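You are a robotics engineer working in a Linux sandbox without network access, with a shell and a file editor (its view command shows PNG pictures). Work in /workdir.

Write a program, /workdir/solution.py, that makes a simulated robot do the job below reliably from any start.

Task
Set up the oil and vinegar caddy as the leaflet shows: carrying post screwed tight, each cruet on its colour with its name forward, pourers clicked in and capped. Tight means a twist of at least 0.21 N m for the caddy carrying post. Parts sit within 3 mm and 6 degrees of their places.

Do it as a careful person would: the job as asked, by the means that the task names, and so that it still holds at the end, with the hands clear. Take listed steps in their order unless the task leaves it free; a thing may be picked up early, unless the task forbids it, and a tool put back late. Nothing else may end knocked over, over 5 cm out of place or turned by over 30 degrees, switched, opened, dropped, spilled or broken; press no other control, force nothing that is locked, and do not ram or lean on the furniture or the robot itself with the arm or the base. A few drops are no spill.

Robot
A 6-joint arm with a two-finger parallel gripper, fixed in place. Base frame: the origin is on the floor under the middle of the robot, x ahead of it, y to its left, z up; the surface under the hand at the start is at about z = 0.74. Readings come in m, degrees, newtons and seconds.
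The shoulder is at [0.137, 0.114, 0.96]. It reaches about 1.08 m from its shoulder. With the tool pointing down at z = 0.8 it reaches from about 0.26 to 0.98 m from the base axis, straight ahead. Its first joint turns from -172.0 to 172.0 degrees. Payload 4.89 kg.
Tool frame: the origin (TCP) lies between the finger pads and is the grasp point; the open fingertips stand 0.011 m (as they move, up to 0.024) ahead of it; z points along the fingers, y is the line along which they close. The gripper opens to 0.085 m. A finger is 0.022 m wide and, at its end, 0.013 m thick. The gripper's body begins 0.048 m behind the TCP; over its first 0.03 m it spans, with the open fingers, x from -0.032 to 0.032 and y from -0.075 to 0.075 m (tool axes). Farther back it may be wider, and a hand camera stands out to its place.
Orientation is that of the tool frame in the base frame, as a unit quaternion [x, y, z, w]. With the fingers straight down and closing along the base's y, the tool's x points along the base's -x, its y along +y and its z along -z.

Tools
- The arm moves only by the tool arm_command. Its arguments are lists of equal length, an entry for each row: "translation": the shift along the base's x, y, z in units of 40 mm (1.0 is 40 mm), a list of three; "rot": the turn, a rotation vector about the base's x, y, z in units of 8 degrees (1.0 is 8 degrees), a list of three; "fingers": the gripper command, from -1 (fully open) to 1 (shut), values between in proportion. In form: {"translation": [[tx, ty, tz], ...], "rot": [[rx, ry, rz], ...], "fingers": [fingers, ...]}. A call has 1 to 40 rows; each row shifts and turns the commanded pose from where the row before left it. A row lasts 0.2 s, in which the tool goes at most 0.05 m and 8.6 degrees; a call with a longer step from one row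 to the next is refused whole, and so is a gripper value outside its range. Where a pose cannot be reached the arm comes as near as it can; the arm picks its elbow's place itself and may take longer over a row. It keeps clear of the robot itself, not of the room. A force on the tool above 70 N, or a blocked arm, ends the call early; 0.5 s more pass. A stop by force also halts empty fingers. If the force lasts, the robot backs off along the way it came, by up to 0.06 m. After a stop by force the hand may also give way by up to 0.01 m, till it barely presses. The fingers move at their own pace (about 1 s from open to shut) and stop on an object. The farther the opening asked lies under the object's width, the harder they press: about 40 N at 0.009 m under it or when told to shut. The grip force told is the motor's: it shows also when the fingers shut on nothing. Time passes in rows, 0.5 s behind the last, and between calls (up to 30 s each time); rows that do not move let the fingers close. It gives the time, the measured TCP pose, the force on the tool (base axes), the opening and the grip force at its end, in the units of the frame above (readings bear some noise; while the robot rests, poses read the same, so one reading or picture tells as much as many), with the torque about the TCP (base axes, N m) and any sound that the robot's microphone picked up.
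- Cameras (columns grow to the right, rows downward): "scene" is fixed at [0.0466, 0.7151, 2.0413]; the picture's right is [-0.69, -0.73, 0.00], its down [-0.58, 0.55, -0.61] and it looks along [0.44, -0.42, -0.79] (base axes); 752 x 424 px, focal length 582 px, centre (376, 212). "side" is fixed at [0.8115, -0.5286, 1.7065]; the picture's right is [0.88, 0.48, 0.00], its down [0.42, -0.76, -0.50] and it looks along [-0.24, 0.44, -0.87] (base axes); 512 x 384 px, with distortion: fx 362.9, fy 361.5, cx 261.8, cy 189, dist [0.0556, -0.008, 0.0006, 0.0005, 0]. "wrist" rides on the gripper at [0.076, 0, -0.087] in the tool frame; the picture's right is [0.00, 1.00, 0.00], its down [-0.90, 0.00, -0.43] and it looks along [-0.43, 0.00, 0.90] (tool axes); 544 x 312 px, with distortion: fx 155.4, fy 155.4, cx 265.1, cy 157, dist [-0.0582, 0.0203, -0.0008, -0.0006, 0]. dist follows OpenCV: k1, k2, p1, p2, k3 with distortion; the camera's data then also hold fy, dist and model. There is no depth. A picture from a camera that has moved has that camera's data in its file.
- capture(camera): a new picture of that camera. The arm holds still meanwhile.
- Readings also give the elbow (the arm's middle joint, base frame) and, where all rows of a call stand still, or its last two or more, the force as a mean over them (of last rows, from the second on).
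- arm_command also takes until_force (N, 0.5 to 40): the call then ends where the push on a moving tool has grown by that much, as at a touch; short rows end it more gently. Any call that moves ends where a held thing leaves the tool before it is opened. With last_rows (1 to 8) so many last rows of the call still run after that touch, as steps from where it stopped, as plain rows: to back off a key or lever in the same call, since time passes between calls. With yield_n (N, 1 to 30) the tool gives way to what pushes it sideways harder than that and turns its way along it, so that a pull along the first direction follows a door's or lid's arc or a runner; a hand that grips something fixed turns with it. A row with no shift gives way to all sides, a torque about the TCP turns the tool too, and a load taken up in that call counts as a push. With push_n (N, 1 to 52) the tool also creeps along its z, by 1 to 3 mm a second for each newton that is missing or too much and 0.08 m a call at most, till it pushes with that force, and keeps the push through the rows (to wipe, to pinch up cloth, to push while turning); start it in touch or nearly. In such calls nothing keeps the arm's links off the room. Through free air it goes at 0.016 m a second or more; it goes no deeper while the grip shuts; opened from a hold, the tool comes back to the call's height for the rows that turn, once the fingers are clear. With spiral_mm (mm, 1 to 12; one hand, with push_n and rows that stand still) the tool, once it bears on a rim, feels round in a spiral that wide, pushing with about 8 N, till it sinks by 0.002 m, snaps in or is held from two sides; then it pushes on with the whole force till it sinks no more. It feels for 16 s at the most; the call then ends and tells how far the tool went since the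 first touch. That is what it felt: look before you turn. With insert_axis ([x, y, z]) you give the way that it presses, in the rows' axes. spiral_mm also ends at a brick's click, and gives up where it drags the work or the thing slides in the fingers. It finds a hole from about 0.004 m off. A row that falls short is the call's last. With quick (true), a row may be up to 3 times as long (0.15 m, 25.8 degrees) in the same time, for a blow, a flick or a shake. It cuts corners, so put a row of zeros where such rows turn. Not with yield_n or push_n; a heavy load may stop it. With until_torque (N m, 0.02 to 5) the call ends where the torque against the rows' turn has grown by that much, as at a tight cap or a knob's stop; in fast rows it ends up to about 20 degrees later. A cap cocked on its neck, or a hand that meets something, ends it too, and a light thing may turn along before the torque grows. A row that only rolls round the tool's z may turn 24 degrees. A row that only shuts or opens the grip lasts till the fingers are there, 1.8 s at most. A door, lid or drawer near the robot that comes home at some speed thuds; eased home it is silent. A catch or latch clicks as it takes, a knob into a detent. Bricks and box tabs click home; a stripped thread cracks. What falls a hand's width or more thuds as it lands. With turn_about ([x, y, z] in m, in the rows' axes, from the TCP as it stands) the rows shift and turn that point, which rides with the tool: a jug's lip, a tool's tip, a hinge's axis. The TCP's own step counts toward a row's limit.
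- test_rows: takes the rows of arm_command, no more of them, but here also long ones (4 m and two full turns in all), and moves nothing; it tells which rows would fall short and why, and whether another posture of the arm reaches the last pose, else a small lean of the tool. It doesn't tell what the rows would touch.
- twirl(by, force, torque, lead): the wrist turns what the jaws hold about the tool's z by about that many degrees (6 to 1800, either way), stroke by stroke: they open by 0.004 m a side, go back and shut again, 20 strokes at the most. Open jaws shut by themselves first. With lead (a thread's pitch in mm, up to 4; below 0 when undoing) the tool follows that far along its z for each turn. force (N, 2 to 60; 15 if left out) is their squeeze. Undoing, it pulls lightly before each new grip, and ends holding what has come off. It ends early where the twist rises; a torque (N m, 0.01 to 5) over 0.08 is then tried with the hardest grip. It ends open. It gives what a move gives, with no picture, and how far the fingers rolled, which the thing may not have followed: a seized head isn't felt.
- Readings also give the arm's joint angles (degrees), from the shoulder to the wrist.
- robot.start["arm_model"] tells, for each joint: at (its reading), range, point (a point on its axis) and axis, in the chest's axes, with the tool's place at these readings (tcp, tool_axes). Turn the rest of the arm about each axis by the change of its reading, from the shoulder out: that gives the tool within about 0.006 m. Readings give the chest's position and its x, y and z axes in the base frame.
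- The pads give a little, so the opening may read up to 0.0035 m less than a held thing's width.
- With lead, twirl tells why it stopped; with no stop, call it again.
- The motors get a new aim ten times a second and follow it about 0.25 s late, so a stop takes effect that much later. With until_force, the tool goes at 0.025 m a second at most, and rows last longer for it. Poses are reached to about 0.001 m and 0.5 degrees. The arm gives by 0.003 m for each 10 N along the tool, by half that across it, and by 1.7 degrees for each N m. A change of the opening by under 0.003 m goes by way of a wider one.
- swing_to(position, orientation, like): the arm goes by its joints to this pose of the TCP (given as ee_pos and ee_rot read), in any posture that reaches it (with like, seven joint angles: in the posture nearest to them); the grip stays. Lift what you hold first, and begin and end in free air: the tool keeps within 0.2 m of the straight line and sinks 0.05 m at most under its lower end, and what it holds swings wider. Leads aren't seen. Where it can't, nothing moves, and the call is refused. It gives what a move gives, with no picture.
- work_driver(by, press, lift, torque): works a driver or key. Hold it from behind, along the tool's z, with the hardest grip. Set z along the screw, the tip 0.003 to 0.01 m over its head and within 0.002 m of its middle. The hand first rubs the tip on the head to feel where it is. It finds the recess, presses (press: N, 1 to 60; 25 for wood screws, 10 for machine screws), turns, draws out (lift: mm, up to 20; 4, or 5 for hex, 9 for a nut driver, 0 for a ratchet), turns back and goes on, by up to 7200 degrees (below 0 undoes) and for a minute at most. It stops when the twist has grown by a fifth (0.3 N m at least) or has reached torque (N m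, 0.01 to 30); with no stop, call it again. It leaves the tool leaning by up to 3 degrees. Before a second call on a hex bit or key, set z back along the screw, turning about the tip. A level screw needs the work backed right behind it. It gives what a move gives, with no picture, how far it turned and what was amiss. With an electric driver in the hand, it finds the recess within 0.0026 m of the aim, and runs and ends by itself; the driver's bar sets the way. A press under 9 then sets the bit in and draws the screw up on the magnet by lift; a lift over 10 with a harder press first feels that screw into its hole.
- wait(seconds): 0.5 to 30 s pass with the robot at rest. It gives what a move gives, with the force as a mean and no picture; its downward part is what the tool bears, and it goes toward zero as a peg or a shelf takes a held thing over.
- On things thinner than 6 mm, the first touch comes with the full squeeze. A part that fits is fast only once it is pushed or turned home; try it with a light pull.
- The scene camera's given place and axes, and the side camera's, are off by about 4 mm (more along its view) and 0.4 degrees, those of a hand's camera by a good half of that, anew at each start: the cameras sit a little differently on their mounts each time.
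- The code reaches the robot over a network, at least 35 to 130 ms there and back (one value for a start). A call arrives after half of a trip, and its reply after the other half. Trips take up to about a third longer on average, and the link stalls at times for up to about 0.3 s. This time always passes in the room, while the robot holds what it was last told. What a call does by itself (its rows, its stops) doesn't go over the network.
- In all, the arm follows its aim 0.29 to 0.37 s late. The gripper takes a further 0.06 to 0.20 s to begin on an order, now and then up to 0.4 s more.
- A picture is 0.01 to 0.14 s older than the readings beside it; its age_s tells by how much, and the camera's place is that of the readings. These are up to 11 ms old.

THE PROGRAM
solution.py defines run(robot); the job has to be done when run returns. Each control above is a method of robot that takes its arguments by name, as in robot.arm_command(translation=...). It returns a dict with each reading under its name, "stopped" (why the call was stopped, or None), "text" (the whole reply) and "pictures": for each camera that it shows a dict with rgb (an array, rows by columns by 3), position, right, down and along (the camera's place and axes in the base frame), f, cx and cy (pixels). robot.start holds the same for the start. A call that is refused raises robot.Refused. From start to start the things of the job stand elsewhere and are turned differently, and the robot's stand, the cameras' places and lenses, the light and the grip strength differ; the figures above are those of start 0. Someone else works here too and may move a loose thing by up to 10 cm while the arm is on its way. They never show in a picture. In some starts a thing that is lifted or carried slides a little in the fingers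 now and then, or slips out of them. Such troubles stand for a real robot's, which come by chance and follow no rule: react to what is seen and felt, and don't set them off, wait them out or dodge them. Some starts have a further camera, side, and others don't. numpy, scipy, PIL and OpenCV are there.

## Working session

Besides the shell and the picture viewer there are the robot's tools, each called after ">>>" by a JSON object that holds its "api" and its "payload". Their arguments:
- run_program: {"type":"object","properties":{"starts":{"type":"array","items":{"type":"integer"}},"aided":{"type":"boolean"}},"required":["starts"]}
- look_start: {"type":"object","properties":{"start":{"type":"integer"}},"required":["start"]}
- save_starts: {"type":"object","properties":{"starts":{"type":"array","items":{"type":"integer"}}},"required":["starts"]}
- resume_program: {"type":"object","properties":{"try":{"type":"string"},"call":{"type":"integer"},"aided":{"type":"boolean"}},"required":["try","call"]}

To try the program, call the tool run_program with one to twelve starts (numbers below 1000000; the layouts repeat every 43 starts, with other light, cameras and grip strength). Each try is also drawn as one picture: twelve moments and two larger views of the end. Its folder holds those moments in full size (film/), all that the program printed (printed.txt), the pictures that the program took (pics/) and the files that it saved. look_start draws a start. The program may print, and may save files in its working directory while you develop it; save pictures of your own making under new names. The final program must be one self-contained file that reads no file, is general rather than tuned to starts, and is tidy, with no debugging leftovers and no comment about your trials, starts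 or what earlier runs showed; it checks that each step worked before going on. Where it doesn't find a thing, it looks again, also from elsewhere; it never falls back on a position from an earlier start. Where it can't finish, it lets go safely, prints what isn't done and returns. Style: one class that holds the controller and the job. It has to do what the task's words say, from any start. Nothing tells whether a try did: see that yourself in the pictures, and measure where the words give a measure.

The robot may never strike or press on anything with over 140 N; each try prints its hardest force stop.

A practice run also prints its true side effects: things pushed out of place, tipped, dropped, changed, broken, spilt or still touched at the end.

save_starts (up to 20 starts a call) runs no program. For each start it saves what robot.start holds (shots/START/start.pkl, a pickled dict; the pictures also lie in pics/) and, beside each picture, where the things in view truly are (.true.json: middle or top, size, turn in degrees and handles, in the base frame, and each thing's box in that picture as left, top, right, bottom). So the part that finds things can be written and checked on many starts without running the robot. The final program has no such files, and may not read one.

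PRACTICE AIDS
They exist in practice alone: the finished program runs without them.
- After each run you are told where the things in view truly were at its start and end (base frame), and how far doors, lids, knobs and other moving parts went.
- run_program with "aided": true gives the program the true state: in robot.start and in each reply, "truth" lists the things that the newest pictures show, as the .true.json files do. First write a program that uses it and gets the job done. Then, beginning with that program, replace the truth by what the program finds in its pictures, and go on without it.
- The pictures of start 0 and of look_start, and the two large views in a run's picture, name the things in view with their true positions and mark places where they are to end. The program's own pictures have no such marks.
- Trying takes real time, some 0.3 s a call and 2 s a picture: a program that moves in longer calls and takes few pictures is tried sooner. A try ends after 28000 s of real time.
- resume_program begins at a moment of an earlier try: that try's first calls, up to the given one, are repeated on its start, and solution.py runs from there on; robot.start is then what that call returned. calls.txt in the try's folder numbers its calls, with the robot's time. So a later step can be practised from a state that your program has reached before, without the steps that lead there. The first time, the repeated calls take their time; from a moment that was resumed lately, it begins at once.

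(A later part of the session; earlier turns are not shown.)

```bash
cd /workdir && ls && cat build.sh && wc -l src/*.py && ls runs | tail -20
```

```text
__pycache__
build.sh
cal.py
cal6.pkl
crop.py
dev.py
ed.py
ex.py
geo.py
held.sh
ink.pk
ink2.pk
lg.sh
lib.py
log.txt
mont.py
pics
rd.py
runs
shots
shots.pk
sol.py
solution.py
src
src_018
src_023
src_026
start0
t10.py
t11.py
t12.py
t13.py
t14.py
t15.py
t16.py
t17.py
t18.py
t19.py
t2.py
t20.py
t21.py
t22.py
t23.py
t24.py
t25.py
t26.py
t27.py
t28.py
t29.py
t3.py
t30.py
t31.py
t32.py
t33.py
t34.py
t35.py
t36.py
t37.py
t38.py
t39.py
t4.py
t40.py
t41.py
t42.py
t43.py
t44.py
t45.py
t46.py
t47.py
t48.py
t49.py
t5.py
t50.py
t51.py
t52.py
t53.py
t54.py
t55.py
t56.py
t57.py
t58.py
t59.py
t6.py
t7.py
t8.py
t9.py
tr.py
v
#!/bin/bash
cd /workdir; cat src/a_shapes.py src/b_vision.py src/c_arm.py src/d_see.py src/e_job.py > sol.py
if [ "$1" = final ]; then cp sol.py solution.py; else cat sol.py dev.py > solution.py; fi
python -c "import sol" && wc -l sol.py
  389 src/a_shapes.py
  336 src/b_vision.py
  233 src/c_arm.py
  281 src/d_see.py
  606 src/e_job.py
 1845 total
026_start2
026_start8
027_start20
027_start21
028_start20
028_start24
029_start26
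029_start27
029_start28
029_start3
029_start5
030_start27
031_start25
031_start26
031_start27
031_start29
031_start3
031_start31
031_start7
031_start9
```

```bash
cd /workdir && cat src/a_shapes.py src/b_vision.py
```

```text
"""Sets up the oil and vinegar caddy: pillars, rail, post, cruets, pourers and caps.

Every thing is a set of convex solids. The same solids serve to find it in the hand camera's
pictures, to tell what hides it, and to keep the hand clear of it.
"""
from collections import Counter
from contextlib import suppress
from functools import lru_cache
from itertools import product
from types import SimpleNamespace

import cv2
import numpy as np
from scipy.spatial import ConvexHull
from scipy.spatial.transform import Rotation

MM = 0.001
UP = np.array([0.0, 0.0, 1.0])
STILL = [0.0, 0.0, 0.0]
TABLE_HEIGHT = 0.74
OPEN, RELEASE = 0.085, 0.014
SIDES = 24

# Round parts from the foot up, in mm: (from height, to height, lower radius, upper radius, tone).
ROUND = {
    "pillar": [(0, 32, 8.6, 8.6, "dark"), (32, 40, 3.4, 3.4, "steel")],
    "post": [(0, 14, 9.3, 9.3, "dark"), (14, 95, 5.5, 5.5, "dark"), (95, 101, 11, 15, "brown"),
             (101, 121, 15, 15, "brown"), (121, 129, 15, 10, "brown")],
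    "cruet": [(0, 86, 21.5, 21.5, "own"), (86, 102, 21.5, 12.3, "own"), (102, 122, 12.3, 12.3, "own")],
    "pourer": [(0, 13, 5.3, 7.5, "dark"), (13, 19, 11.5, 11.5, "steel"), (19, 23, 11.5, 11.5, "steel"),
               (23, 48, 4.3, 2.6, "steel")],
    "cap": [(0, 24, 8.2, 8.2, "white"), (24, 29, 8.2, 4.5, "white")],
}
SMALL = ("cap", "pillar", "pourer")
# Flat things: length, width and thickness in mm.
FLAT = {"base": (368, 80, 22), "rail": (360, 58, 7), "holder": (220, 106, 18), "table": (1160, 575, 0)}
TABLE = FLAT["table"][:2]
# Places along the base in mm, from left to right as seen from its front.
DISCS = {"green": -127, "yellow": -60, "blue": 60, "red": 127}
PINS = (-168, 168)
DISC_RADIUS, HOLE_RADIUS = 26, 23.3
# The holder's holes and its pin, and the height of the cradle on which the rail comes, in mm.
HOLDER_HOLES, HOLDER_PIN = [(x, -30) for x in (-82.5, -27.5, 27.5, 82.5)], (-60, 29)
CRADLE_HEIGHT = 14
# The leaflet's half width, how far it leans back and its height, in mm.
LEAFLET = (210, 155, 260)
# Paint colours as (log red/green, log green/blue).
PAINTS = {"green": (-0.18, 0.60), "yellow": (0.15, 0.92), "blue": (-0.26, -0.36), "red": (0.78, 0.02)}
# The print on the cruets: the heights of its two lines and of blank strips beside them, in mm, and the
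# density of each line's ink every 2 degrees across the front.
LINES, BLANKS = ((61, 71), (50, 56)), ((74, 80), (43, 47))
OIL, VINEGAR = "13444554466567885210", "1355566666666666666666666666665321"
NAMES = {
    "green": ("000599963249999679996222469986446999999534999964321000", OIL),
    "yellow": ("001577652256554247534664554332345553266336634742475000", OIL),
    "blue": ("000013799999879999864579986679987789996479997432100000", VINEGAR),
    "red": ("014776676457776556534566655566655676556765675676555310", VINEGAR),
}
# Where to grip, in mm: the height on a standing and on a lying part, its width there, and how far the
# fingertips go past that height.
GRIPS = {
    "pillar": (22, 22, 17.5, 10),
    "post": (111, 111, 30, 10),
    "cruet": (114, 113, 24.5, 9),
    "pourer": (20.5, 24, 23.5, 3.5),
    "cap": (16, 19, 16.5, 8),
}
# The middle and the width of the rail's web between two holes, and heights of the fingertips over its foot, in mm.
WEB, RAIL_BITES = (93.5, 26), (-9.5, -2, 2.5)
# Other places at which a lying part can be moved, in mm: (height, width).
OTHER_GRIPS = {"post": [(70, 11), (38, 11), (7, 18.6)], "cruet": [(65, 43), (30, 43)]}
# How far each part slides in or on, in mm, and the push that seats it, in N.
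FITS = {"pillar": (14, 10), "rail": (18, 10), "post": (7, 8), "cruet": (39, 8), "pourer": (14, 15), "cap": (23, 6)}
# How much higher than its seat a part is set in, before it is screwed or pressed home, in mm.
PROUD = {"post": 4.3, "pourer": 3}
# Heights of the seated parts' feet over the base's foot, in mm.
SEATS = {"pillar": 22, "rail": 54, "post": 61, "cruet": 22, "pourer": 130, "cap": 155}
# The leaflet's steps in their order: (part, the colour that it belongs to, its place along the base).
STEPS = ([("pillar", None, at) for at in PINS] + [("rail", None, 0), ("post", None, 0)]
         + [(kind, colour, at) for kind in ("cruet", "pourer", "cap") for colour, at in DISCS.items()])
CADDY_HEIGHT = 195 * MM
# The twist that the post has to take, in N m: well over the 0.21 asked for.
TWIST = 0.32
CAMERA = np.array([0.076, 0.0, -0.087])
CAMERA_AXES = np.array([[0, 1, 0], [-0.903, 0, -0.43], [-0.43, 0, 0.903]])
YAWS = np.arange(0, 360, 10)
SLANTS, STEEP = (0, -12, 12, -22, 22, -32, 32, -42, 42), (-47, 47, -52, 52, -58, 58)
TRIES = 8


def describe(step):
    kind, colour, at = step
    side = "" if at == 0 else "left " if at < 0 else "right "
    return f"the {colour} {kind}" if colour else f"the {side}{kind}"


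def unit(vector):
    return vector / np.maximum(np.linalg.norm(vector, axis=-1, keepdims=True), 1e-12)


def ramp(value, start, end):
    return np.clip((value - start) / (end - start), 0, 1)


def turn(axis, degrees):
    return Rotation.from_rotvec(np.asarray(axis, float) * np.radians(degrees)).as_matrix()


def rotvec(rot):
    return Rotation.from_matrix(rot).as_rotvec(degrees=True)


def wrap(degrees):
    return (degrees + 180) % 360 - 180


def heading(vector):
    return np.degrees(np.arctan2(vector[1], vector[0]))


def flat(vector):
    return vector * [1, 1, 0]


def frame_along(axis):
    """The smallest rotation that takes the vertical to this axis."""
    pivot = np.cross(UP, axis)
    return turn(unit(pivot), np.degrees(np.arctan2(np.linalg.norm(pivot), axis[2])))


def pointing(yaws, tilts):
    """Tool frames with the fingers down: the camera faces back along the yaw, and they tilt away from it."""
    angles = np.stack(np.broadcast_arrays(180 - np.asarray(tilts, float), yaws), axis=-1)
    return Rotation.from_euler("yz", angles, degrees=True).as_matrix()


def joined(legs):
    """The positions and the frames of several runs of poses, one after the other."""
    return [np.concatenate(rows) for rows in zip(*legs)]


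def circle(radius, z, x=0.0, y=0.0, count=SIDES):
    angles = np.arange(count) * 2 * np.pi / count
    return np.c_[x + radius * np.cos(angles), y + radius * np.sin(angles), np.full(count, z)] * MM


def rectangle(x0, x1, y0, y1, z):
    return np.array([[x0, y0, z], [x1, y0, z], [x1, y1, z], [x0, y1, z]]) * MM


def solid(lower, upper):
    """The convex solid between two rings: its corners and a fixed number of bounding planes."""
    corners = np.r_[lower, upper]
    planes = np.unique(ConvexHull(corners).equations.round(5), axis=0)
    return SimpleNamespace(corners=corners, planes=np.resize(planes, (SIDES + 2, 4)))


def block(x0, x1, y0, y1, z0, z1):
    return solid(rectangle(x0, x1, y0, y1, z0), rectangle(x0, x1, y0, y1, z1))


def peg(radius, z0, z1, x=0.0, y=0.0):
    return solid(circle(radius, z0, x, y), circle(radius, z1, x, y))


def subdivide(ring, spacing):
    """Points along a closed polygon, and the index of the side that each lies on."""
    steps = np.roll(ring, -1, axis=0) - ring
    ends = np.r_[0, np.cumsum(np.linalg.norm(steps, axis=1))]
    count = max(int(ends[-1] / spacing), 4)
    along = (np.arange(count) + 0.5) * ends[-1] / count
    side = np.searchsorted(ends, along) - 1
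    return side, (along - ends[side]) / np.diff(ends)[side]


def between(ring, side, share):
    return ring[side] + share[:, None] * (np.roll(ring, -1, axis=0) - ring)[side]


def skin(body, spacing):
    """Points spread over a solid's surface."""
    lower, upper = np.split(body.corners, 2)
    levels = int(np.linalg.norm(upper - lower, axis=1).max() / spacing) + 2
    rings = [lower + share * (upper - lower) for share in np.linspace(0, 1, levels)]
    for ring in (lower, upper):
        middle = ring.mean(0)
        levels = int(np.linalg.norm(ring - middle, axis=1).min() / spacing) + 1
        rings += [middle + share * (ring - middle) for share in (np.arange(levels) + 0.3) / levels]
    corners = [ring for ring in rings if len(ring) == 4]
    return np.concatenate(corners + [between(ring, *subdivide(ring, spacing)) for ring in rings])


@lru_cache(maxsize=None)
def solids_of(kind):
    if kind in ROUND:
        return [solid(circle(r0, h0), circle(r1, h1)) for h0, h1, r0, r1, _ in ROUND[kind]]
    if kind == "leaflet":
        half, lean, height = LEAFLET
        return [solid(rectangle(-half, half, 0, lean + 60, 0), rectangle(-half, half, lean, lean + 5, height))]
    if kind == "table":
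        return [block(-TABLE[0] / 2, TABLE[0] / 2, -TABLE[1] / 2, TABLE[1] / 2, -30, 0)]
    if kind == "clutter":
        return [block(-900, 900, -700, 700, -200, 0)]
    if kind == "stack":
        length, width, _ = FLAT["base"]
        return [block(-length / 2, length / 2, -width / 2, width / 2, 0, CADDY_HEIGHT / MM)]
    if kind == "wall":
        return [block(-1500, 1500, 0, 300, -100, 1200)]
    if kind == "studs":
        top = FLAT["base"][2]
        return [peg(9, top, top + 32), peg(3, top + 32, top + 50)] + [peg(3.7, top, top + 14, x) for x in PINS]
    if kind == "cradle":
        bars = [block(x - 8, x + 8, y0, y1, 0, CRADLE_HEIGHT + lip) for x in (-100, 100)
                for y0, y1, lip in ((-36, -30, 3), (-30, 30, 0), (30, 36, 3))]
        return [block(-100, 100, -8, 8, 0, CRADLE_HEIGHT)] + bars
    length, width, top = FLAT[kind]
    extras = {"base": solids_of("studs"), "holder": [peg(3.5, top, top + 12, *HOLDER_PIN)]}
    return [block(-length / 2, length / 2, -width / 2, width / 2, 0, top)] + extras.get(kind, [])


@lru_cache(maxsize=None)
def edges_of(kind):
    """A flat thing's upper edges: points, outward normals, and how deep the wall under each goes."""
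    if kind == "leaflet":
        half, lean, height = LEAFLET
        ring = np.array([[-half, 0, 0], [half, 0, 0], [half, lean, height], [-half, lean, height]]) * MM
        rings = [(ring, 0)]
    else:
        length, width, top = FLAT[kind]
        rings = [(rectangle(-length / 2, length / 2, -width / 2, width / 2, top), top * (kind == "rail"))]
        if kind == "base":
            rings += [(circle(DISC_RADIUS, top, x, count=48), 0) for x in DISCS.values()]
        if kind == "rail":
            rings += [(circle(HOLE_RADIUS, top, x, count=48)[::-1], top) for x in DISCS.values()]
        if kind == "holder":
            rings += [(circle(8.5, top, *hole), 0) for hole in HOLDER_HOLES]
    points, tangents, depths = [], [], []
    for ring, depth in rings:
        side, share = subdivide(ring, (8 if len(ring) == 4 else 3) * MM)
        points.append(between(ring, side, share))
        tangents.append(unit(np.roll(ring, -1, axis=0) - ring)[side])
        depths.append(np.full(len(side), depth * MM))
    return np.concatenate(points), np.concatenate(tangents), np.concatenate(depths)


def tones_of(kind, standing):
    """The tones of a round part's sections. A standing pourer's collar hides its stopper and mirrors the table."""
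    return ["grey", None, "steel", "steel"] if kind == "pourer" and standing else [row[4] for row in ROUND[kind]]


@lru_cache(maxsize=None)
def probes_of(kind, standing):
    """Points inside a round part, section by section: (tone, points, share of its outline's area)."""
    groups = []
    for (h0, h1, r0, r1, _), tone in zip(ROUND[kind], tones_of(kind, standing)):
        area = (h1 - h0 + 0.5 * r1) * (r0 + r1)
        index = np.arange(int(np.clip(area / 20, 6, 40)))
        level = (index + 0.5) / len(index)
        radius = (r0 + level * (r1 - r0)) * np.sqrt((index * 0.755 + 0.3) % 1) * 0.9
        points = np.c_[radius * np.cos(index * 2.4), radius * np.sin(index * 2.4), h0 + level * (h1 - h0)]
        if tone:
            groups.append((tone, points * MM, area))
    return groups


def length_of(kind):
    return ROUND[kind][-1][1] * MM


def fingertip_reach(opening):
    """How far the fingertips stand ahead of the TCP."""
    return -0.033 + np.sqrt(0.0572 ** 2 - (opening / 2 - 0.0055) ** 2)


@lru_cache(maxsize=None)
def hand_of(opening_mm):
    """The hand in the tool frame: the solids that the camera sees, and points all over it."""
    inner, tip = opening_mm / 2, fingertip_reach(opening_mm * MM) / MM
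    fingers, links = [], []
    for mirror in ([1, 1, 1], [1, -1, 1]):
        fingers.append(solid(rectangle(-11, 11, inner, inner + 13, tip) * mirror,
                             rectangle(-11.5, 11.5, inner, inner + 16, tip - 38) * mirror))
        links.append(solid(rectangle(-15, 15, inner, inner + 31, tip - 38) * mirror,
                           rectangle(-19, 19, min(inner, 20), 76, -47) * mirror))
    palm = [block(-19, 19, -76, 76, -100, -47), block(-32, 32, -42, 42, -100, -47)]
    rest = [peg(40, -215, -100), block(-56, -30, -19, 19, -122, -83), block(30, 99, -18, 18, -128, -82),
            peg(62, -300, -205)]
    points = [skin(body, spacing * MM) for bodies, spacing in ((fingers, 4.5), (links, 8), (palm + rest[:3], 12),
                                                               (rest[3:], 25)) for body in bodies]
    return fingers + links + palm, np.concatenate(points)


def lowest_point(rot, opening):
    """The height of the hand's lowest point over the TCP; its body counts as 4 mm lower than it is."""
    points = hand_of(round(opening / MM))[1]
    return (points @ rot[2] - 0.004 * (points[:, 2] < -0.04)).min()


def thing(kind, pos, rot, colour=None):
    """Something in the room: pos is the middle of its foot, the third column of rot its axis."""
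    return SimpleNamespace(kind=kind, solids=solids_of(kind), pos=np.array(pos, float), rot=np.array(rot, float),
                           colour=colour)


def copy_of(item):
    return thing(item.kind, item.pos, item.rot, item.colour)


def without(items, *left_out):
    return [item for item in items if all(item is not other for other in left_out)]


def world(item, points):
    return np.asarray(points) @ item.rot.T + item.pos


def local(item, points):
    return (points - item.pos) @ item.rot


def as_load(item, grasp):
    """A thing with its pose given in the frame of the tool that grips it, and its width between the pads."""
    load = thing(item.kind, (item.pos - grasp.pos) @ grasp.rot, grasp.rot.T @ item.rot, item.colour)
    load.width = grasp.width
    return load


def covers(item, points, margin=0.0):
    """Which points lie over a flat thing, by a margin."""
    return (abs(local(item, points)[..., :2]) < np.array(FLAT[item.kind][:2]) * MM / 2 - margin).all(-1)


def middle_of(item):
    return world(item, UP * (length_of(item.kind) / 2 if item.kind in ROUND else 0))


def is_standing(item):
    return item.kind not in ROUND or item.rot[2, 2] > 0.97


def obstacles(items):
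    """The planes and bounding boxes of the things' solids, in the base frame."""
    planes, corners = [np.zeros((0, SIDES + 2, 4))], []
    for item in items:
        for body in item.solids:
            normals = body.planes[:, :3] @ item.rot.T
            planes.append(np.c_[normals, body.planes[:, 3] - normals @ item.pos][None])
            corners.append(world(item, body.corners))
< truncated lines 349-459 >
...5) * ramp(abs(yellow), 0.2, 0.15) * ramp(light, -1.1, -0.8)
    sure = cv2.erode(np.float32(cv2.blur(table, (3, 3)) > 0.6) * view.free, np.ones((3, 3)))
    sums = cv2.resize(np.dstack([(red + yellow) * sure, light * sure, sure]), None, fx=0.25, fy=0.25,
                      interpolation=cv2.INTER_AREA)
    sums = cv2.GaussianBlur(sums, (0, 0), 2.5) + 0.03 * cv2.GaussianBlur(sums, (0, 0), 12)
    nearby = cv2.resize(sums[..., :2] / (sums[..., 2:] + 1e-3), view.free.shape[::-1])
    warmth, shine = red + yellow - nearby[..., 0], light - nearby[..., 1]
    tones = paint_tones(red + 0.17, yellow + 0.26)
    dark = ramp(shine, -0.3, -0.7) * ramp(warmth, 0.05, -0.1) * (1 - tones["blue"])
    pale = ramp(warmth, -0.06, -0.24) * ramp(np.hypot(red + 0.17, yellow + 0.27), 0.36, 0.24)
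    brown = ramp(hue, 0.035, 0.08) * ramp(yellow, -0.22, -0.12) * (1 - tones["red"])
    tones["blue"] = np.maximum(tones["blue"], 0.8 * ramp(warmth, -0.52, -0.75) * ramp(shine, -1.6, -1.2))
    tones = {name: np.maximum(tone, 0.25 * (1 - table)) for name, tone in tones.items()}
    tones.update(table=table, dark=dark, steel=pale * (1 - dark), grey=np.maximum(pale, dark), brown=brown,
                 white=pale * ramp(shine - 0.5 * warmth, 0.0, 0.3))
    view.tones = {name: np.uint8(tone * 255) for name, tone in tones.items()}
    view.level = float(np.exp(wood[2] + np.median(nearby[..., 1])))


def discount(view, item):
    """Takes a flat thing's own tones out of a view: over the white holder, only what is darker counts as pale."""
    beside = 1 - cover(view, [item], 1)
    if item.kind == "holder":
        light = cv2.cvtColor(view.rgb, cv2.COLOR_RGB2GRAY)
        tones, limit = ("steel", "grey", "white"), ramp(light / (cv2.medianBlur(light, 41) + 1.0), 0.95, 0.85)
    else:
        tones, limit = ("brown",), 0.5
    for tone in tones:
        view.tones[tone] = np.minimum(view.tones[tone], np.uint8(255 * np.maximum(limit, beside)))


def plan_grid(centre, half_size, step):
    offsets = np.arange(-half_size, half_size + step / 2, step)
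    xs, ys = np.meshgrid(offsets, offsets)
    return centre + np.dstack([xs, ys, np.zeros_like(xs)])


def mosaic(views, grid, images, masks=None):
    """The mean of the views' tone images on a grid of points, and how many views see each point."""
    total = seen = 0
    for index, view in enumerate(views):
        mask = view.free if masks is None else masks[index]
        values = sample(np.dstack([images[index] * mask, mask * 255]), project(view, grid)) / 255
        total, seen = total + values[..., 0], seen + values[..., 1]
    return total / (seen + 0.05), seen


def best_match(grid, layers, yaws, radius=0.25):
    """Slides and turns weighted patches over mosaics. Returns the best score, its place and its yaw.

    A layer is a mosaic with a function that gives the weight of the points (x, y), in mm."""
    step = grid[0, 1, 0] - grid[0, 0, 0]
    offsets = plan_grid(np.zeros(3), step * round(radius / step), step) / MM
    best = (-np.inf, None, None)
    for yaw in yaws:
        x, y, _ = np.moveaxis(offsets @ turn(UP, yaw), -1, 0)
        score = sum(cv2.filter2D(np.float32(image), -1, np.float32(weights(x, y)), borderType=cv2.BORDER_CONSTANT)
                    for image, weights in layers)
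        index = np.unravel_index(score.argmax(), score.shape)
        best = max(best, (score[index], grid[index], yaw), key=lambda match: match[0])
    return best


def contrast(inside, around):
    return inside / inside.sum() - (around & ~inside) / max((around & ~inside).sum(), 1)


def outline(view, item):
    """Points on the edges that a thing shows to a camera, with the edges' normals in the picture."""
    if item.kind not in ROUND:
        points, tangents, depths = edges_of(item.kind)
        wall_shows = (np.cross(tangents, UP) * (local(item, view.eye) - points)).sum(1) > 0
        points = world(item, points - np.outer(depths * wall_shows, UP))
        along = unit(project(view, points + tangents @ item.rot.T * MM) - project(view, points))
        return points, along[:, ::-1] * [1, -1]
    hulls = []
    for body in item.solids:
        corners = world(item, body.corners)
        pixels = project(view, corners)
        if pixels.min() == -1e4:
            return np.zeros((0, 3)), np.zeros((0, 2))
        order = cv2.convexHull(np.float32(pixels), returnPoints=False)[:, 0]
        along = unit(np.roll(pixels[order], -1, axis=0) - pixels[order])
        hulls.append((corners[order], pixels[order], along[:, ::-1] * [1, -1]))
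    points, normals, tones = [], [], tones_of(item.kind, is_standing(item))
    for index, (corners, pixels, outward) in enumerate(hulls):
        if tones[index] is None:
            continue
        side, share = subdivide(pixels, 1.5)
        ring = between(corners, side, share)
        outside = project(view, ring) + 0.7 * outward[side]
        shows = np.ones(len(ring), bool)
        for other, (_, rim, facing) in enumerate(hulls):
            mirror_below = tones[other] is None and other < index
            if other != index and not mirror_below:
                shows &= (outside @ facing.T - (rim * facing).sum(1)).max(1) > 0
        points.append(ring[shows])
        normals.append(outward[side][shows])
    return np.concatenate(points), np.concatenate(normals)


def edge_profiles(view, points, normals, offsets):
    """How fast the colour changes along each normal, and which profiles lie in the free picture."""
    pixels = project(view, points)[:, None] + normals[:, None] * offsets[None, :, None]
    mix = np.float32([[0.3, 0.4, 0.3], [2.2, -2.2, 0], [0, 2.2, -2.2]]) / view.level
    colours = sample(cv2.transform(np.float32(view.rgb), mix), pixels)
    strength = np.linalg.norm(np.gradient(colours, offsets, axis=1), axis=2)
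    return strength, sample(view.free, pixels).min(1) > 0.5


def align(items, views, others, slack, reach=6.0):
    """Moves a rigid group of things till its outlines lie on the edges in the views.

    slack holds the expected errors of its shift (3), its turn (3) and, if given, the camera's
    mount (6). Returns the share of the outline that found an edge, and the mount's correction."""
    slack = np.r_[slack, np.zeros(12 - len(slack))]
    moved, support = np.zeros(12), 0.0
    for span in (reach, 4.0, 3.0):
        offsets = np.arange(-span, span + 0.1, 0.5)
        centre = middle_of(items[0])
        rows, strengths = [np.zeros((0, 12))], [np.zeros((0, len(offsets)))]
        for item in items:
            screens = obstacles([other for other in others + items if other is not item]).planes
            for view in views:
                points, normals = outline(view, item)
                if not len(points):
                    continue
                strength, usable = edge_profiles(view, points, normals, offsets)
                usable[usable] = ~hidden(screens, view.eye, points[usable])
                points, normals = points[usable], normals[usable]
                camera = view.lens @ view.axes
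                across = (normals * project(view, points)).sum(1)
                push = (normals @ camera[:2] - np.outer(across, camera[2])) / ((points - view.eye) @ camera[2])[:, None]
                rows.append(np.c_[push, np.cross(points - centre, push), -push @ view.axes.T,
                                  -np.cross(points - view.eye, push) @ view.axes.T] * slack)
                strengths.append(strength[usable])
        rows, strengths = np.concatenate(rows), np.concatenate(strengths)
        if len(rows) < 15:
            return 0.0, moved[6:] * slack[6:]
        step = np.zeros(12)
        for width in np.geomspace(span / 2, 0.9, 10):
            window = np.exp(-0.5 * ((offsets - (rows @ step)[:, None]) / width) ** 2)
            pull = strengths ** 2 * window
            weight = pull.sum(1) / (pull.sum(1) + 0.07 ** 2 * window.sum(1) + 1e-9)
            target = pull @ offsets / (pull.sum(1) + 1e-12)
            weighted = rows.T * weight / (1 + (target - rows @ step) ** 2 / width ** 2) / 2
            step = np.linalg.solve(weighted @ rows + np.eye(12), weighted @ target - moved)
        gaps = abs(offsets - (rows @ step)[:, None])
        peak = np.where(gaps < 0.8, strengths, 0).max(1)
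        support = np.mean((peak > 0.05) & (peak >= 0.95 * np.where(gaps < 2, strengths, 0).max(1)))
        moved += step
        step *= slack
        rot = Rotation.from_rotvec(step[3:6]).as_matrix()
        for item in items:
            item.pos, item.rot = centre + step[:3] + rot @ (item.pos - centre), rot @ item.rot
        for view in views:
            remount(view, step[6:])
    return support, moved[6:] * slack[6:]


def likeness(views, masks, kind, colour, feet, rots):
    """For each pose of a round part: how much of it the views show in its tones, from -1 to 1."""
    total, probes = 0.0, probes_of(kind, bool(rots[0, 2, 2] > 0.97))
    names = [colour if tone == "own" else tone for tone, _, _ in probes]
    for name, (_, points, area) in zip(names, probes):
        places = feet[:, None] + points @ rots.transpose(0, 2, 1)
        evidence = seen = 0.0
        for view, mask in zip(views, masks):
            pixels = project(view, places)
            known = sample(mask, pixels)
            fit = np.max([sample(view.tones[other], pixels) * (1 if other == name else 0.6) for other in set(names)], 0)
            evidence = evidence + known * (fit / 127.5 - 1)
            seen = seen + known
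        total = total + area * (evidence / (seen + 0.3)).mean(1)
    return total / sum(area for _, _, area in probes)


def resting_poses(kind, params, floor):
    """Feet and frames for rows of (middle x, middle y, height over the floor, heading, tilt)."""
    rots = Rotation.from_euler("yz", params[:, [4, 3]], degrees=True).as_matrix()
    heights, radii = np.reshape([(h0, r0, h1, r1) for h0, h1, r0, r1, _ in ROUND[kind]], (-1, 2)).T * MM
    axes = rots[:, :, 2]
    lowest = (np.outer(axes[:, 2], heights) - np.outer(np.hypot(axes[:, 0], axes[:, 1]), radii)).min(1)
    return np.c_[params[:, :2] - axes[:, :2] * length_of(kind) / 2, floor + params[:, 2] - lowest], rots


def likely_poses(views, masks, kind, colour, seed, floor, lying):
    """The standing pose, or a few lying ones, near a seed point in which a part fits the views best."""
    def rank(params):
        scores = likeness(views, masks, kind, colour, *resting_poses(kind, params, floor))
        scores -= 6 * np.minimum(params[:, 2], 0.01)
        return params[np.argsort(-scores)], scores.max()

    length, radius = length_of(kind), max(section[2] for section in ROUND[kind]) * MM
    if lying:
        starts = [[*(seed + shift * length * turn(UP, yaw)[:, 0])[:2], lift, yaw, 90] for yaw in range(0, 360, 15)
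                  for shift in (-0.3, -0.15, 0, 0.15, 0.3) for lift in (0, max(seed[2] - floor - radius, 0.011))]
        spread = np.array([0.05 * length + 2 * MM] * 2 + [4 * MM, 9, 7])
    else:
        starts = [[*seed[:2] + shift, 0, 0, 0] for shift in product((-radius / 2, 0, radius / 2), repeat=2)]
        spread = np.array([radius / 3, radius / 3, 3 * MM, 0, 0])
    starts, random, parts = np.array(starts), np.random.default_rng(0), []
    for _ in range(4 if lying else 1):
        starts, score = rank(starts)
        params = starts[:1]
        for scale in (1, 0.8, 0.55, 0.4, 0.25, 0.15):
            if score < 0.1 - 0.35 * scale:
                return parts
            children = np.resize(params, (40, 5)) + scale * spread * random.normal(size=(40, 5))
            children[:, 2] = np.maximum(children[:, 2], 0)
            params, score = rank(np.r_[params, children])
            params = params[:4]
        parts.append(thing(kind, *(pose[0] for pose in resting_poses(kind, params, floor)), colour))
        parts[-1].likeness = score
        for done in (starts[0], params[0]):
            starts = starts[(abs(wrap(starts[:, 3] - done[3])) > 50)
                            | (np.linalg.norm(starts[:, :2] - done[:2], axis=1) > 0.12 * length)]
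    return parts


def ink_profiles(view, cruet, others):
    """How much ink each line of print shows every 2 degrees round a cruet, and how well the view sees it."""
    angles = np.radians(np.arange(180) * 2 + 1)
    outward = np.c_[np.cos(angles), np.sin(angles), np.zeros(180)] @ cruet.rot.T
    surface = cruet.pos + outward * ROUND["cruet"][0][2] * MM
    screens = obstacles(others).planes
    colours, clear = [], np.ones(180, bool)
    for low, high in LINES + BLANKS:
        points = surface + np.linspace(low, high, 6)[:, None, None] * MM * cruet.rot[:, 2]
        pixels = project(view, points)
        colours.append(sample(view.rgb, pixels).mean(0))
        clear &= (sample(view.free, pixels).min(0) > 0.5) & ~hidden(screens, view.eye, points[3])
    rays = view.eye - (surface + 0.06 * cruet.rot[:, 2])
    facing = (unit(flat(rays)) * outward).sum(1)
    weight = clear * ramp(facing, 0.35, 0.8) * (unit(rays) * outward).sum(1) * (0.2 / np.linalg.norm(rays, axis=1)) ** 2
    lines, (above, below) = np.array(colours[:2]), colours[2:]
    blank = np.array([0.65 * above + 0.35 * below, 0.25 * above + 0.75 * below])
    paleness = [(strip.min(1) + 5) / (strip.max(1) + 5) for strip in (above, below)]
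    weight = weight * ramp(abs(paleness[0] - paleness[1]), 0.45, 0.2) * ramp(np.minimum(*paleness), 0.9, 0.75)
    if cruet.colour == "yellow":
        ink = (blank - lines)[..., :2].sum(-1) / (0.22 * blank[..., :2].sum(-1) + 5)
    else:
        ink = (lines.min(-1) - blank.min(-1)) / (1.3 * blank.max(-1) - blank.min(-1) + 5)
    shade = np.percentile(ink[:, facing > facing.max() - 0.5], 25, axis=1, keepdims=True)
    return np.clip(ink - np.minimum(shade, 0), -0.2, 1), weight


def read_name(cruet, views, others):
    """Turns a standing cruet's frame so that its name faces its -y. Returns whether the name showed well."""
    pattern = np.array([list(line.center(180, "0")) for line in NAMES[cruet.colour]], float) / 11
    turned = np.array([np.roll(pattern, 45 + shift, axis=1) for shift in range(180)])
    match, energy, inked, seen = np.zeros((4, 180))
    for view in views:
        ink, weight = ink_profiles(view, cruet, others)
        match += (turned * ink * weight).sum((1, 2))
        energy += (turned ** 2 * weight).sum((1, 2))
        inked += (ink ** 2 * weight).sum(0)
        seen += weight
    best = np.argmax(match - 0.3 * energy - 0.01 * ((turned[:, 0] > 0) @ seen))
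    near = (best + np.arange(-6, 7)) % 180
    scores = np.maximum(match[near], 0) / np.sqrt(energy[near] + 1e-6)
    peak = int(np.clip(scores.argmax(), 1, 11))
    before, top, after = scores[peak - 1:peak + 2]
    shift = near[peak] + np.clip((before - after) / min(2 * (before - 2 * top + after), -1e-9), -1, 1)
    cruet.rot = cruet.rot @ turn(UP, 2 * shift)
    share = np.mean(seen[turned[best, 0] > 0] > 0.1)
    return share > 0.7 and match[best] > 0.3 * energy[best] and top > 0.45 * np.sqrt(inked.sum())
```

```bash
cd /workdir && sed -n 345,389p src/a_shapes.py; sed -n 1,72p src/b_vision.py
```

```text
        for body in item.solids:
            normals = body.planes[:, :3] @ item.rot.T
            planes.append(np.c_[normals, body.planes[:, 3] - normals @ item.pos][None])
            corners.append(world(item, body.corners))
    return SimpleNamespace(planes=np.concatenate(planes),
                           low=np.reshape([points.min(0) for points in corners], (-1, 3)),
                           high=np.reshape([points.max(0) for points in corners], (-1, 3)))


def distance(scene, points, limit):
    """The least distance from the points to the obstacles, up to a limit; below 0 inside them."""
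    least = limit
    near = ((scene.low - limit < points.max(0)) & (scene.high + limit > points.min(0))).all(1)
    for planes, low, high in zip(scene.planes[near], scene.low[near], scene.high[near]):
        close = points[points[:, 2] < high[2] + limit]
        close = close[((close > low - limit) & (close < high + limit)).all(1)]
        if len(close):
            least = min(least, (close @ planes[:, :3].T + planes[:, 3]).max(1).min())
    return least


def hidden(planes, eye, points, spare=0.004):
    """Which points lie behind one of the solids, as seen from the eye."""
    rays = points - eye
    ends = 1 - spare / np.linalg.norm(rays, axis=1)
    result = np.zeros(len(points), bool)
    for body in planes:
        slope = rays @ body[:, :3].T
        cut = -(body[:, :3] @ eye + body[:, 3]) / np.where(slope == 0, 1e-12, slope)
        enter = np.maximum(np.where(slope < 0, cut, 0).max(1), 0)
        result |= enter < np.minimum(np.where(slope >= 0, cut, 9).min(1), ends)
    return result


@lru_cache(maxsize=None)
def skin_of(kind):
    return np.concatenate([skin(body, 6 * MM) for body in solids_of(kind)])


def pad_point(width, tilt, bite):
    """The middle, in the tool frame, of the level line across a pad that lies bite over its lowest corner."""
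    half, tip = 11 * MM, fingertip_reach(width)
    sine, cosine = abs(np.sin(np.radians(tilt))), np.cos(np.radians(tilt))
    across = min(bite / max(sine, 1e-6), 2 * half)
    return np.array([np.sign(tilt) * (half - across / 2), 0, tip - (2 * bite - across * sine) / cosine / 2])


def make_view(picture, eye_error=np.zeros(6)):
    """A picture freed of distortion, with its camera."""
    lens = np.array([[picture["f"], 0, picture["cx"]], [0, picture.get("fy", picture["f"]), picture["cy"]],
                     [0, 0, 1]])
    rows, columns = picture["rgb"].shape[:2]
    across, down = cv2.initUndistortRectifyMap(lens, np.array(picture.get("dist", np.zeros(5)), float), None,
                                               lens, (columns, rows), cv2.CV_32FC1)
    free = (across > 1) & (across < columns - 2) & (down > 1) & (down < rows - 2)
    free[[0, -1]] = free[:, [0, -1]] = False
    axes = Rotation.from_matrix([picture["right"], picture["down"], picture["along"]]).as_matrix()
    view = SimpleNamespace(rgb=cv2.remap(np.ascontiguousarray(picture["rgb"]), across, down, cv2.INTER_CUBIC),
                           lens=lens, free=free.astype(np.uint8), axes=axes, eye=np.array(picture["position"], float))
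    remount(view, eye_error)
    return view


def remount(view, error):
    """Shifts and turns a view's camera by an error given in the camera's own axes."""
    view.eye = view.eye + error[:3] @ view.axes
    view.axes = Rotation.from_rotvec(error[3:]).as_matrix().T @ view.axes


def project(view, points):
    rays = (points - view.eye) @ (view.lens @ view.axes).T
    return np.where(rays[..., 2:] > 0.01, rays[..., :2] / np.maximum(rays[..., 2:], 0.01), -1e4)


def sample(image, pixels):
    grid = np.ascontiguousarray(pixels, np.float32).reshape(-1, pixels.shape[-2], 2)
    values = cv2.remap(image, grid, None, cv2.INTER_LINEAR)
    return values.reshape(pixels.shape[:-1] + image.shape[2:]).astype(np.float32)


def cover(view, items, grow=0):
    """The mask of the pixels that these things take up."""
    mask = np.zeros_like(view.free)
    for item in items:
        for body in item.solids:
            corners = world(item, body.corners)
            pixels = project(view, corners)
            if pixels.min() == -1e4:
                pixels = project(view, skin(SimpleNamespace(corners=corners), 0.02))
                pixels = pixels[pixels[:, 0] > -1e4]
            if len(pixels) > 2:
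                cv2.fillConvexPoly(mask, cv2.convexHull(np.int32(np.round(pixels * 4))), 1, shift=2)
    return cv2.dilate(mask, np.ones((2 * grow + 1,) * 2, np.uint8))


def log_colour(rgb):
    """log red/green, log green/blue and log brightness."""
    logs = np.log(rgb.astype(np.float32) + 6)
    return logs[..., 0] - logs[..., 1], logs[..., 1] - logs[..., 2], logs[..., 1]


def paint_tones(red, yellow):
    tones = {}
    for name, (a, b) in PAINTS.items():
        strength = (red * a + yellow * b) / (a * a + b * b)
        aside = abs(red * b - yellow * a) / (a * a + b * b)
        tones[name] = ramp(strength, 0.4, 0.6) * ramp(aside / np.maximum(strength, 0.1), 0.5, 0.3)
    return tones


def add_tones(view, wood):
    """Says for each pixel how well it fits each tone. Colours count against the table top nearby."""
    red, yellow, light = (channel - level for channel, level in zip(log_colour(view.rgb), map(float, wood)))
    hue = red - 0.42 * yellow
    table = ramp(abs(hue), 0.06, 0.035) * ramp(abs(yellow), 0.2, 0.15) * ramp(light, -1.1, -0.8)
    sure = cv2.erode(np.float32(cv2.blur(table, (3, 3)) > 0.6) * view.free, np.ones((3, 3)))
    sums = cv2.resize(np.dstack([(red + yellow) * sure, light * sure, sure]), None, fx=0.25, fy=0.25,
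```

```bash
cd /workdir && cat src/c_arm.py
```

```text
class Caddy:
    """The controller and the job. A step that doesn't work raises RuntimeError and is tried afresh."""

    def __init__(self, robot):
        self.robot, self.clicked, self.begun = robot, False, set()
        self.note(robot.start)
        self.pos, self.rot = self.seen_pos, self.seen_rot
        self.opening = OPEN
        self.floor = TABLE_HEIGHT
        self.eye_error = np.zeros(6)
        self.wood = self.base = self.table = self.held = self.in_hand = None
        self.fixtures, self.cradles, self.loose, self.mounted, self.survey_views = [], [], [], [], []
        model = robot.start["arm_model"]
        points, axes = np.array(model["point"]), np.array(model["axis"])
        links = np.diff(points[[1, 3, 4]], axis=0)
        self.upper_arm, self.forearm = np.linalg.norm(np.cross(links, axes[1]), axis=1)
        self.side = (points[5] - points[0]) @ axes[1]
        self.wrist = abs((points[6] - points[5]) @ axes[5])
        self.hand_length = (model["tcp"] - points[5]) @ axes[6]
        self.shoulder = robot.start["chest position"] + np.r_[points[0, :2], points[1, 2]]

    # ---- The arm ----

    def note(self, reply):
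        self.reply = reply
        self.clicked |= "snap" in reply["text"]
        self.seen_pos = np.array(reply["ee_pos"], float)
        self.seen_rot = Rotation.from_quat(reply["ee_rot"]).as_matrix()

    def posture(self, pos, rot):
        """For tool poses: how far the arm overreaches, the last joint's angle, and points on the outer links."""
        wrist = pos - self.hand_length * rot[..., 2] - self.shoulder
        swing = np.arctan2(wrist[..., 1], wrist[..., 0]) - np.arcsin(
            self.side / np.maximum(np.linalg.norm(wrist[..., :2], axis=-1), self.side))
        normal = np.stack([-np.sin(swing), np.cos(swing), np.zeros_like(swing)], axis=-1)
        knuckle = wrist + self.wrist * unit(np.cross(normal, rot[..., 2]))
        arm_end = knuckle - self.side * normal
        excess = np.linalg.norm(arm_end, axis=-1) - (self.upper_arm + self.forearm - 0.012)
        roll = np.arctan2((np.cross(normal, rot[..., 1]) * rot[..., 2]).sum(-1), (normal * rot[..., 1]).sum(-1))
        return excess, np.degrees(roll), self.shoulder + np.stack([wrist, knuckle, arm_end], axis=-2)

    def within_reach(self, pos, rot):
        """The positions, drawn toward the shoulder as far as the arm needs."""
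        for _ in range(4):
            excess = np.maximum(self.posture(pos, rot)[0] + 0.001, 0)
            pos = pos - unit(flat(pos - self.shoulder)) * 1.1 * excess[..., None]
        return pos

    def can_reach(self, pos, rot):
        excess, roll, _ = self.posture(pos, rot)
        return (excess < 0) & (abs(roll) < 169) & (np.linalg.norm(pos[..., :2] - self.shoulder[:2], axis=-1) > 0.26)

    def clearance(self, scene, pos, rot, opening, limit, load=None):
        """The gap between the obstacles and the hand, its load and the wrist, up to a limit."""
        points = hand_of(round(opening / MM))[1]
        if load is not None:
            points = np.r_[points, world(load, skin_of(load.kind))]
        return min(distance(scene, points @ rot.T + pos, limit),
                   distance(scene, self.posture(pos, rot)[2], limit + 0.065) - 0.065)

    def send(self, positions, rotations, **options):
        """Runs through poses, one to a row. Returns whether a force or twist that was asked for ended it.

        self.pos and self.rot estimate the arm's aim; they lean toward the readings, as the rows drift."""
        for first in range(0, len(positions), 40):
            places = np.r_[[self.pos], positions[first:first + 40]]
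            frames = np.r_[[self.rot], rotations[first:first + 40]]
            shifts = np.diff(places, axis=0)
            self.note(self.robot.arm_command(
                translation=(shifts / 0.04).tolist(),
                rot=(rotvec(frames[1:] @ frames[:-1].transpose(0, 2, 1)) / 8).tolist(),
                fingers=[1 - 2 * self.opening / OPEN] * len(shifts), **options))
            self.pos, self.rot = places[-1], frames[-1]
            stop = self.reply["stopped"] or ""
            fell_short = "out of reach" in self.reply["text"]
            if stop or fell_short or "push_n" in options:
                self.pos, self.rot = self.seen_pos, self.seen_rot
            elif shifts.any():
                trust = 0.7 if abs(shifts).max() < 0.0035 else 0.4
                self.pos = self.pos + trust * (self.seen_pos - self.pos)
                self.rot = turn(rotvec(self.seen_rot @ self.rot.T), 0.4) @ self.rot
            if stop and not fell_short and "until_force" in options:
                way = unit(places[-1] - places[0])
                self.pos, self.rot = places[0] + way * ((self.seen_pos - places[0]) @ way), frames[-1]
            if self.held and ("left the tool" in stop or self.reply["gripper_width"] < self.in_hand.width - 0.005):
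                raise RuntimeError(f"the {self.held.kind} slipped out of the fingers")
            if fell_short or "passed its limit" in stop or (stop and not options):
                raise RuntimeError(f"the arm stopped short ({stop or 'out of reach'})")
            if stop:
                return True
        return False

    def stay(self, rows=1, **options):
        return self.send([self.pos] * rows, [self.rot] * rows, **options)

    @staticmethod
    def sweep(start, end, twist, step):
        """Poses from one pose to another: a turn by twist about the vertical, blended with what remains."""
        rest = rotvec(turn(UP, -twist) @ end[1] @ start[1].T)
        rows = int(max(np.linalg.norm(end[0] - start[0]) / step, np.hypot(twist, np.linalg.norm(rest)) / 7.5)) + 1
        shares = np.arange(1, rows + 1)[:, None] / rows
        return start[0] + shares * (end[0] - start[0]), turn(shares * UP, twist) @ turn(shares * rest, 1) @ start[1]

    def glide(self, pos, rot=None, step=0.02, **options):
        """Goes straight to a pose nearby."""
        rot = self.rot if rot is None else rot
        twist = wrap(heading(rot[:, 1]) - heading(self.rot[:, 1]))
        positions, rotations = self.sweep((self.pos, self.rot), (pos, rot), twist, step)
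        return self.send(self.within_reach(positions, rotations), rotations, **options)

    def clear_heights(self, scene, line, frames, lowest, opening):
        """For each pose of a line, the least height that keeps the hand clear of the scene; None if one has none."""
        margin, levels, level, heights = 0.018 if self.held else 0.014, np.arange(lowest, max(lowest, 1.25) + MM, 0.015), 0, []
        for place, frame in zip(line, frames):
            def clear(index):
                pos = self.within_reach(np.r_[place[:2], levels[index]], frame)
                return self.clearance(scene, pos, frame, opening, margin + MM, self.in_hand) > margin

            while self.held and level > 0 and clear(level - 1):
                level -= 1
            level = next(filter(clear, range(level, len(levels))), None)
            if level is None:
                return None
            heights.append(levels[level])
        return np.array(heights)

    def route(self, pos, rot, via=None):
        """Rows that lead up, across and down to a pose, or None. A load follows the lie of things under it."""
        things, scene = obstacles(self.room()), obstacles(self.room() + self.clutter(self.fitted("rail", 0)))
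        twist, start = wrap(heading(rot[:, 1]) - heading(self.rot[:, 1])), (self.pos, self.rot)
        opening = max(self.opening, self.reply["gripper_width"])
        for way in (twist, twist - 360 * np.sign(twist)):
            legs = [([self.pos], [self.rot]), self.sweep(start, (pos if via is None else via, rot), way, 0.03)]
            line, frames = joined(legs if via is None else legs + [self.sweep((via, rot), (pos, rot), 0, 0.03)])
            rolls = self.posture(self.within_reach(line, frames), frames)[1]
            if abs(rolls[1:]).max() > 173 or abs(np.diff(rolls)).max() > 60:
                continue
            heights = self.clear_heights(scene, line, frames, (min if self.held else max)(self.pos[2], pos[2]), opening)
            if heights is None:
                continue
            heights[[0, -1]] = np.maximum(heights, line[:, 2])[[0, -1]]
            rows_apart = np.maximum(abs(np.subtract.outer(*[np.arange(len(line))] * 2)) - 1, 0)
            line[:, 2] = (heights - (0.03 if self.held else 0) * rows_apart).max(1)
            rise, descent = self.sweep(start, (line[0], self.rot), 0, 0.03), self.sweep((line[-1], rot), (pos, rot), 0, 0.03)
            if all(self.clearance(things, self.within_reach(place, rot), rot, opening, MM, self.in_hand) > 0
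                   for place in descent[0][:-1]):
                line, frames = joined([rise, (line, frames), ([line[-1]], [rot]), descent, ([pos], [rot])])
                return self.within_reach(line, frames), frames
        return None

    def travel(self, pos, rot):
        """Goes to a pose. A load takes the way that keeps it lowest and well inside the table's edges."""
        def risk(rows):
            outside = sum(~covers(self.table, rows[0], edge) for edge in (0.04, 0.09))
            return np.sum(rows[0][:, 2] - self.pos[2] + 0.05 + 0.1 * outside)

        vias = np.r_[pos[:2], self.pos[2]] + np.r_[circle(90, 0, count=8), circle(150, 0, count=10)]
        vias = vias[self.can_reach(vias, rot)] if self.held else []
        routes = list(filter(None, [self.route(pos, rot, via) for via in [None, *vias]]))
        if not routes:
            raise RuntimeError("there is no clear way for the hand")
        self.send(*(min(routes, key=risk) if self.held else routes[0]))

    def set_fingers(self, opening):
        self.opening = opening
        self.stay()

    # ---- Looking ----

    def clutter(self, tall=False):
        """The space over the table and the base in which something may stand that wasn't seen there.

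        A load stays low; it only passes over the height of the parts that weren't found."""
        unseen = max(map(length_of, self.missing()), default=0.012)
        top = self.floor + (unseen if self.held else CADDY_HEIGHT if tall else length_of("post"))
        stacks = [thing("stack", self.base.pos, self.base.rot)] if self.fitted("rail", 0) and not self.held else []
        return [thing("clutter", [0.7, 0, top], turn(UP, 90))] + stacks

    def carried(self):
        """The held thing where it is now."""
        return thing(self.held.kind, self.seen_pos + self.seen_rot @ self.in_hand.pos, self.seen_rot @ self.in_hand.rot,
                     self.held.colour)

    def snap(self):
        reply = self.robot.capture(camera="wrist")
        self.clicked |= "snap" in reply["text"]
        view = make_view(reply["pictures"]["wrist"], self.eye_error)
        hand = SimpleNamespace(solids=hand_of(round(self.reply["gripper_width"] / MM))[0], pos=self.seen_pos,
                               rot=self.seen_rot)
        view.free &= ~cover(view, [hand], 3 if self.eye_error.any() else 8)
        if self.wood is not None:
            add_tones(view, self.wood)
        return view

    def look(self, points, eyes, yaw=None, yaw_slack=150.0):
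        """Takes a picture of the points, from as near to one of the wished places as the arm can safely get."""
        points, eyes = np.atleast_2d(points), np.atleast_2d(eyes)
        yaw = heading(self.rot[:, 1]) - 90 if yaw is None else yaw
        index, turns, tilts, lifts = np.array(list(product(
            range(len(eyes)), range(-180, 180, 15), (0, 12, 25, 38), (0, 0.025, 0.05, 0.09, 0.14, 0.2)))).T
        wishes, rots = eyes[index.astype(int)], pointing(yaw + turns, tilts)
        places = self.within_reach(wishes + np.outer(lifts, UP) - rots @ CAMERA, rots)
        cameras = places + rots @ CAMERA
        rays = (points - cameras[:, None]) @ rots @ CAMERA_AXES.T
        across, down = np.moveaxis(rays[..., :2] / np.maximum(rays[..., 2:], 0.02), -1, 0)
        outside = np.maximum(abs(across) - 1.1, 0) + np.maximum(abs(down + 0.42) - 0.4, 0)
        others = [item for item in self.room() if distance(obstacles([item]), points, 0.01) > 0.002]
        screened = np.array([hidden(obstacles(others).planes, eye, points).mean() for eye in eyes])
        cost = (np.linalg.norm(cameras - wishes, axis=1) / 0.03 + 15 * outside.mean(1) + abs(down.mean(1) + 0.35)
                + abs(turns) / yaw_slack + tilts / 50 + 5 * screened[index.astype(int)])
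        scene = obstacles(self.room() + self.clutter())
        usable = self.can_reach(places, rots) & (places[:, 2] > self.floor + 0.15)
        for choice in np.flatnonzero(usable)[np.argsort(cost[usable])][:600]:
            if self.clearance(scene, places[choice], rots[choice], self.opening, 0.02) > 0.015:
                rows = self.route(places[choice], rots[choice])
                if rows is not None:
                    self.send(*rows)
                    return self.snap()
        raise RuntimeError("there is no place to look from")

    def look_round(self, item, count):
        """Pictures of a thing from straight above and then from sides that differ, none of them along its axis."""
        middle = middle_of(item)
        points = world(item, np.outer([0, 0.5, 1], UP) * length_of(item.kind))
        views = [self.look(points, np.r_[middle[:2], max(self.floor + 0.245, points[:, 2].max() + 0.13)])]
        ring = circle(135, 0, count=12)
        sides = np.r_[middle[:2], max(self.floor + 0.22, middle[2] + 0.14)] + ring[abs(unit(ring) @ item.rot[:, 2]) < 0.75]
        while len(views) < count:
            apart = np.min([np.linalg.norm(flat(sides - view.eye), axis=1) for view in views], axis=0)
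            views.append(self.look(points, sides[apart > min(0.12, 0.75 * apart.max())]))
        return views
```

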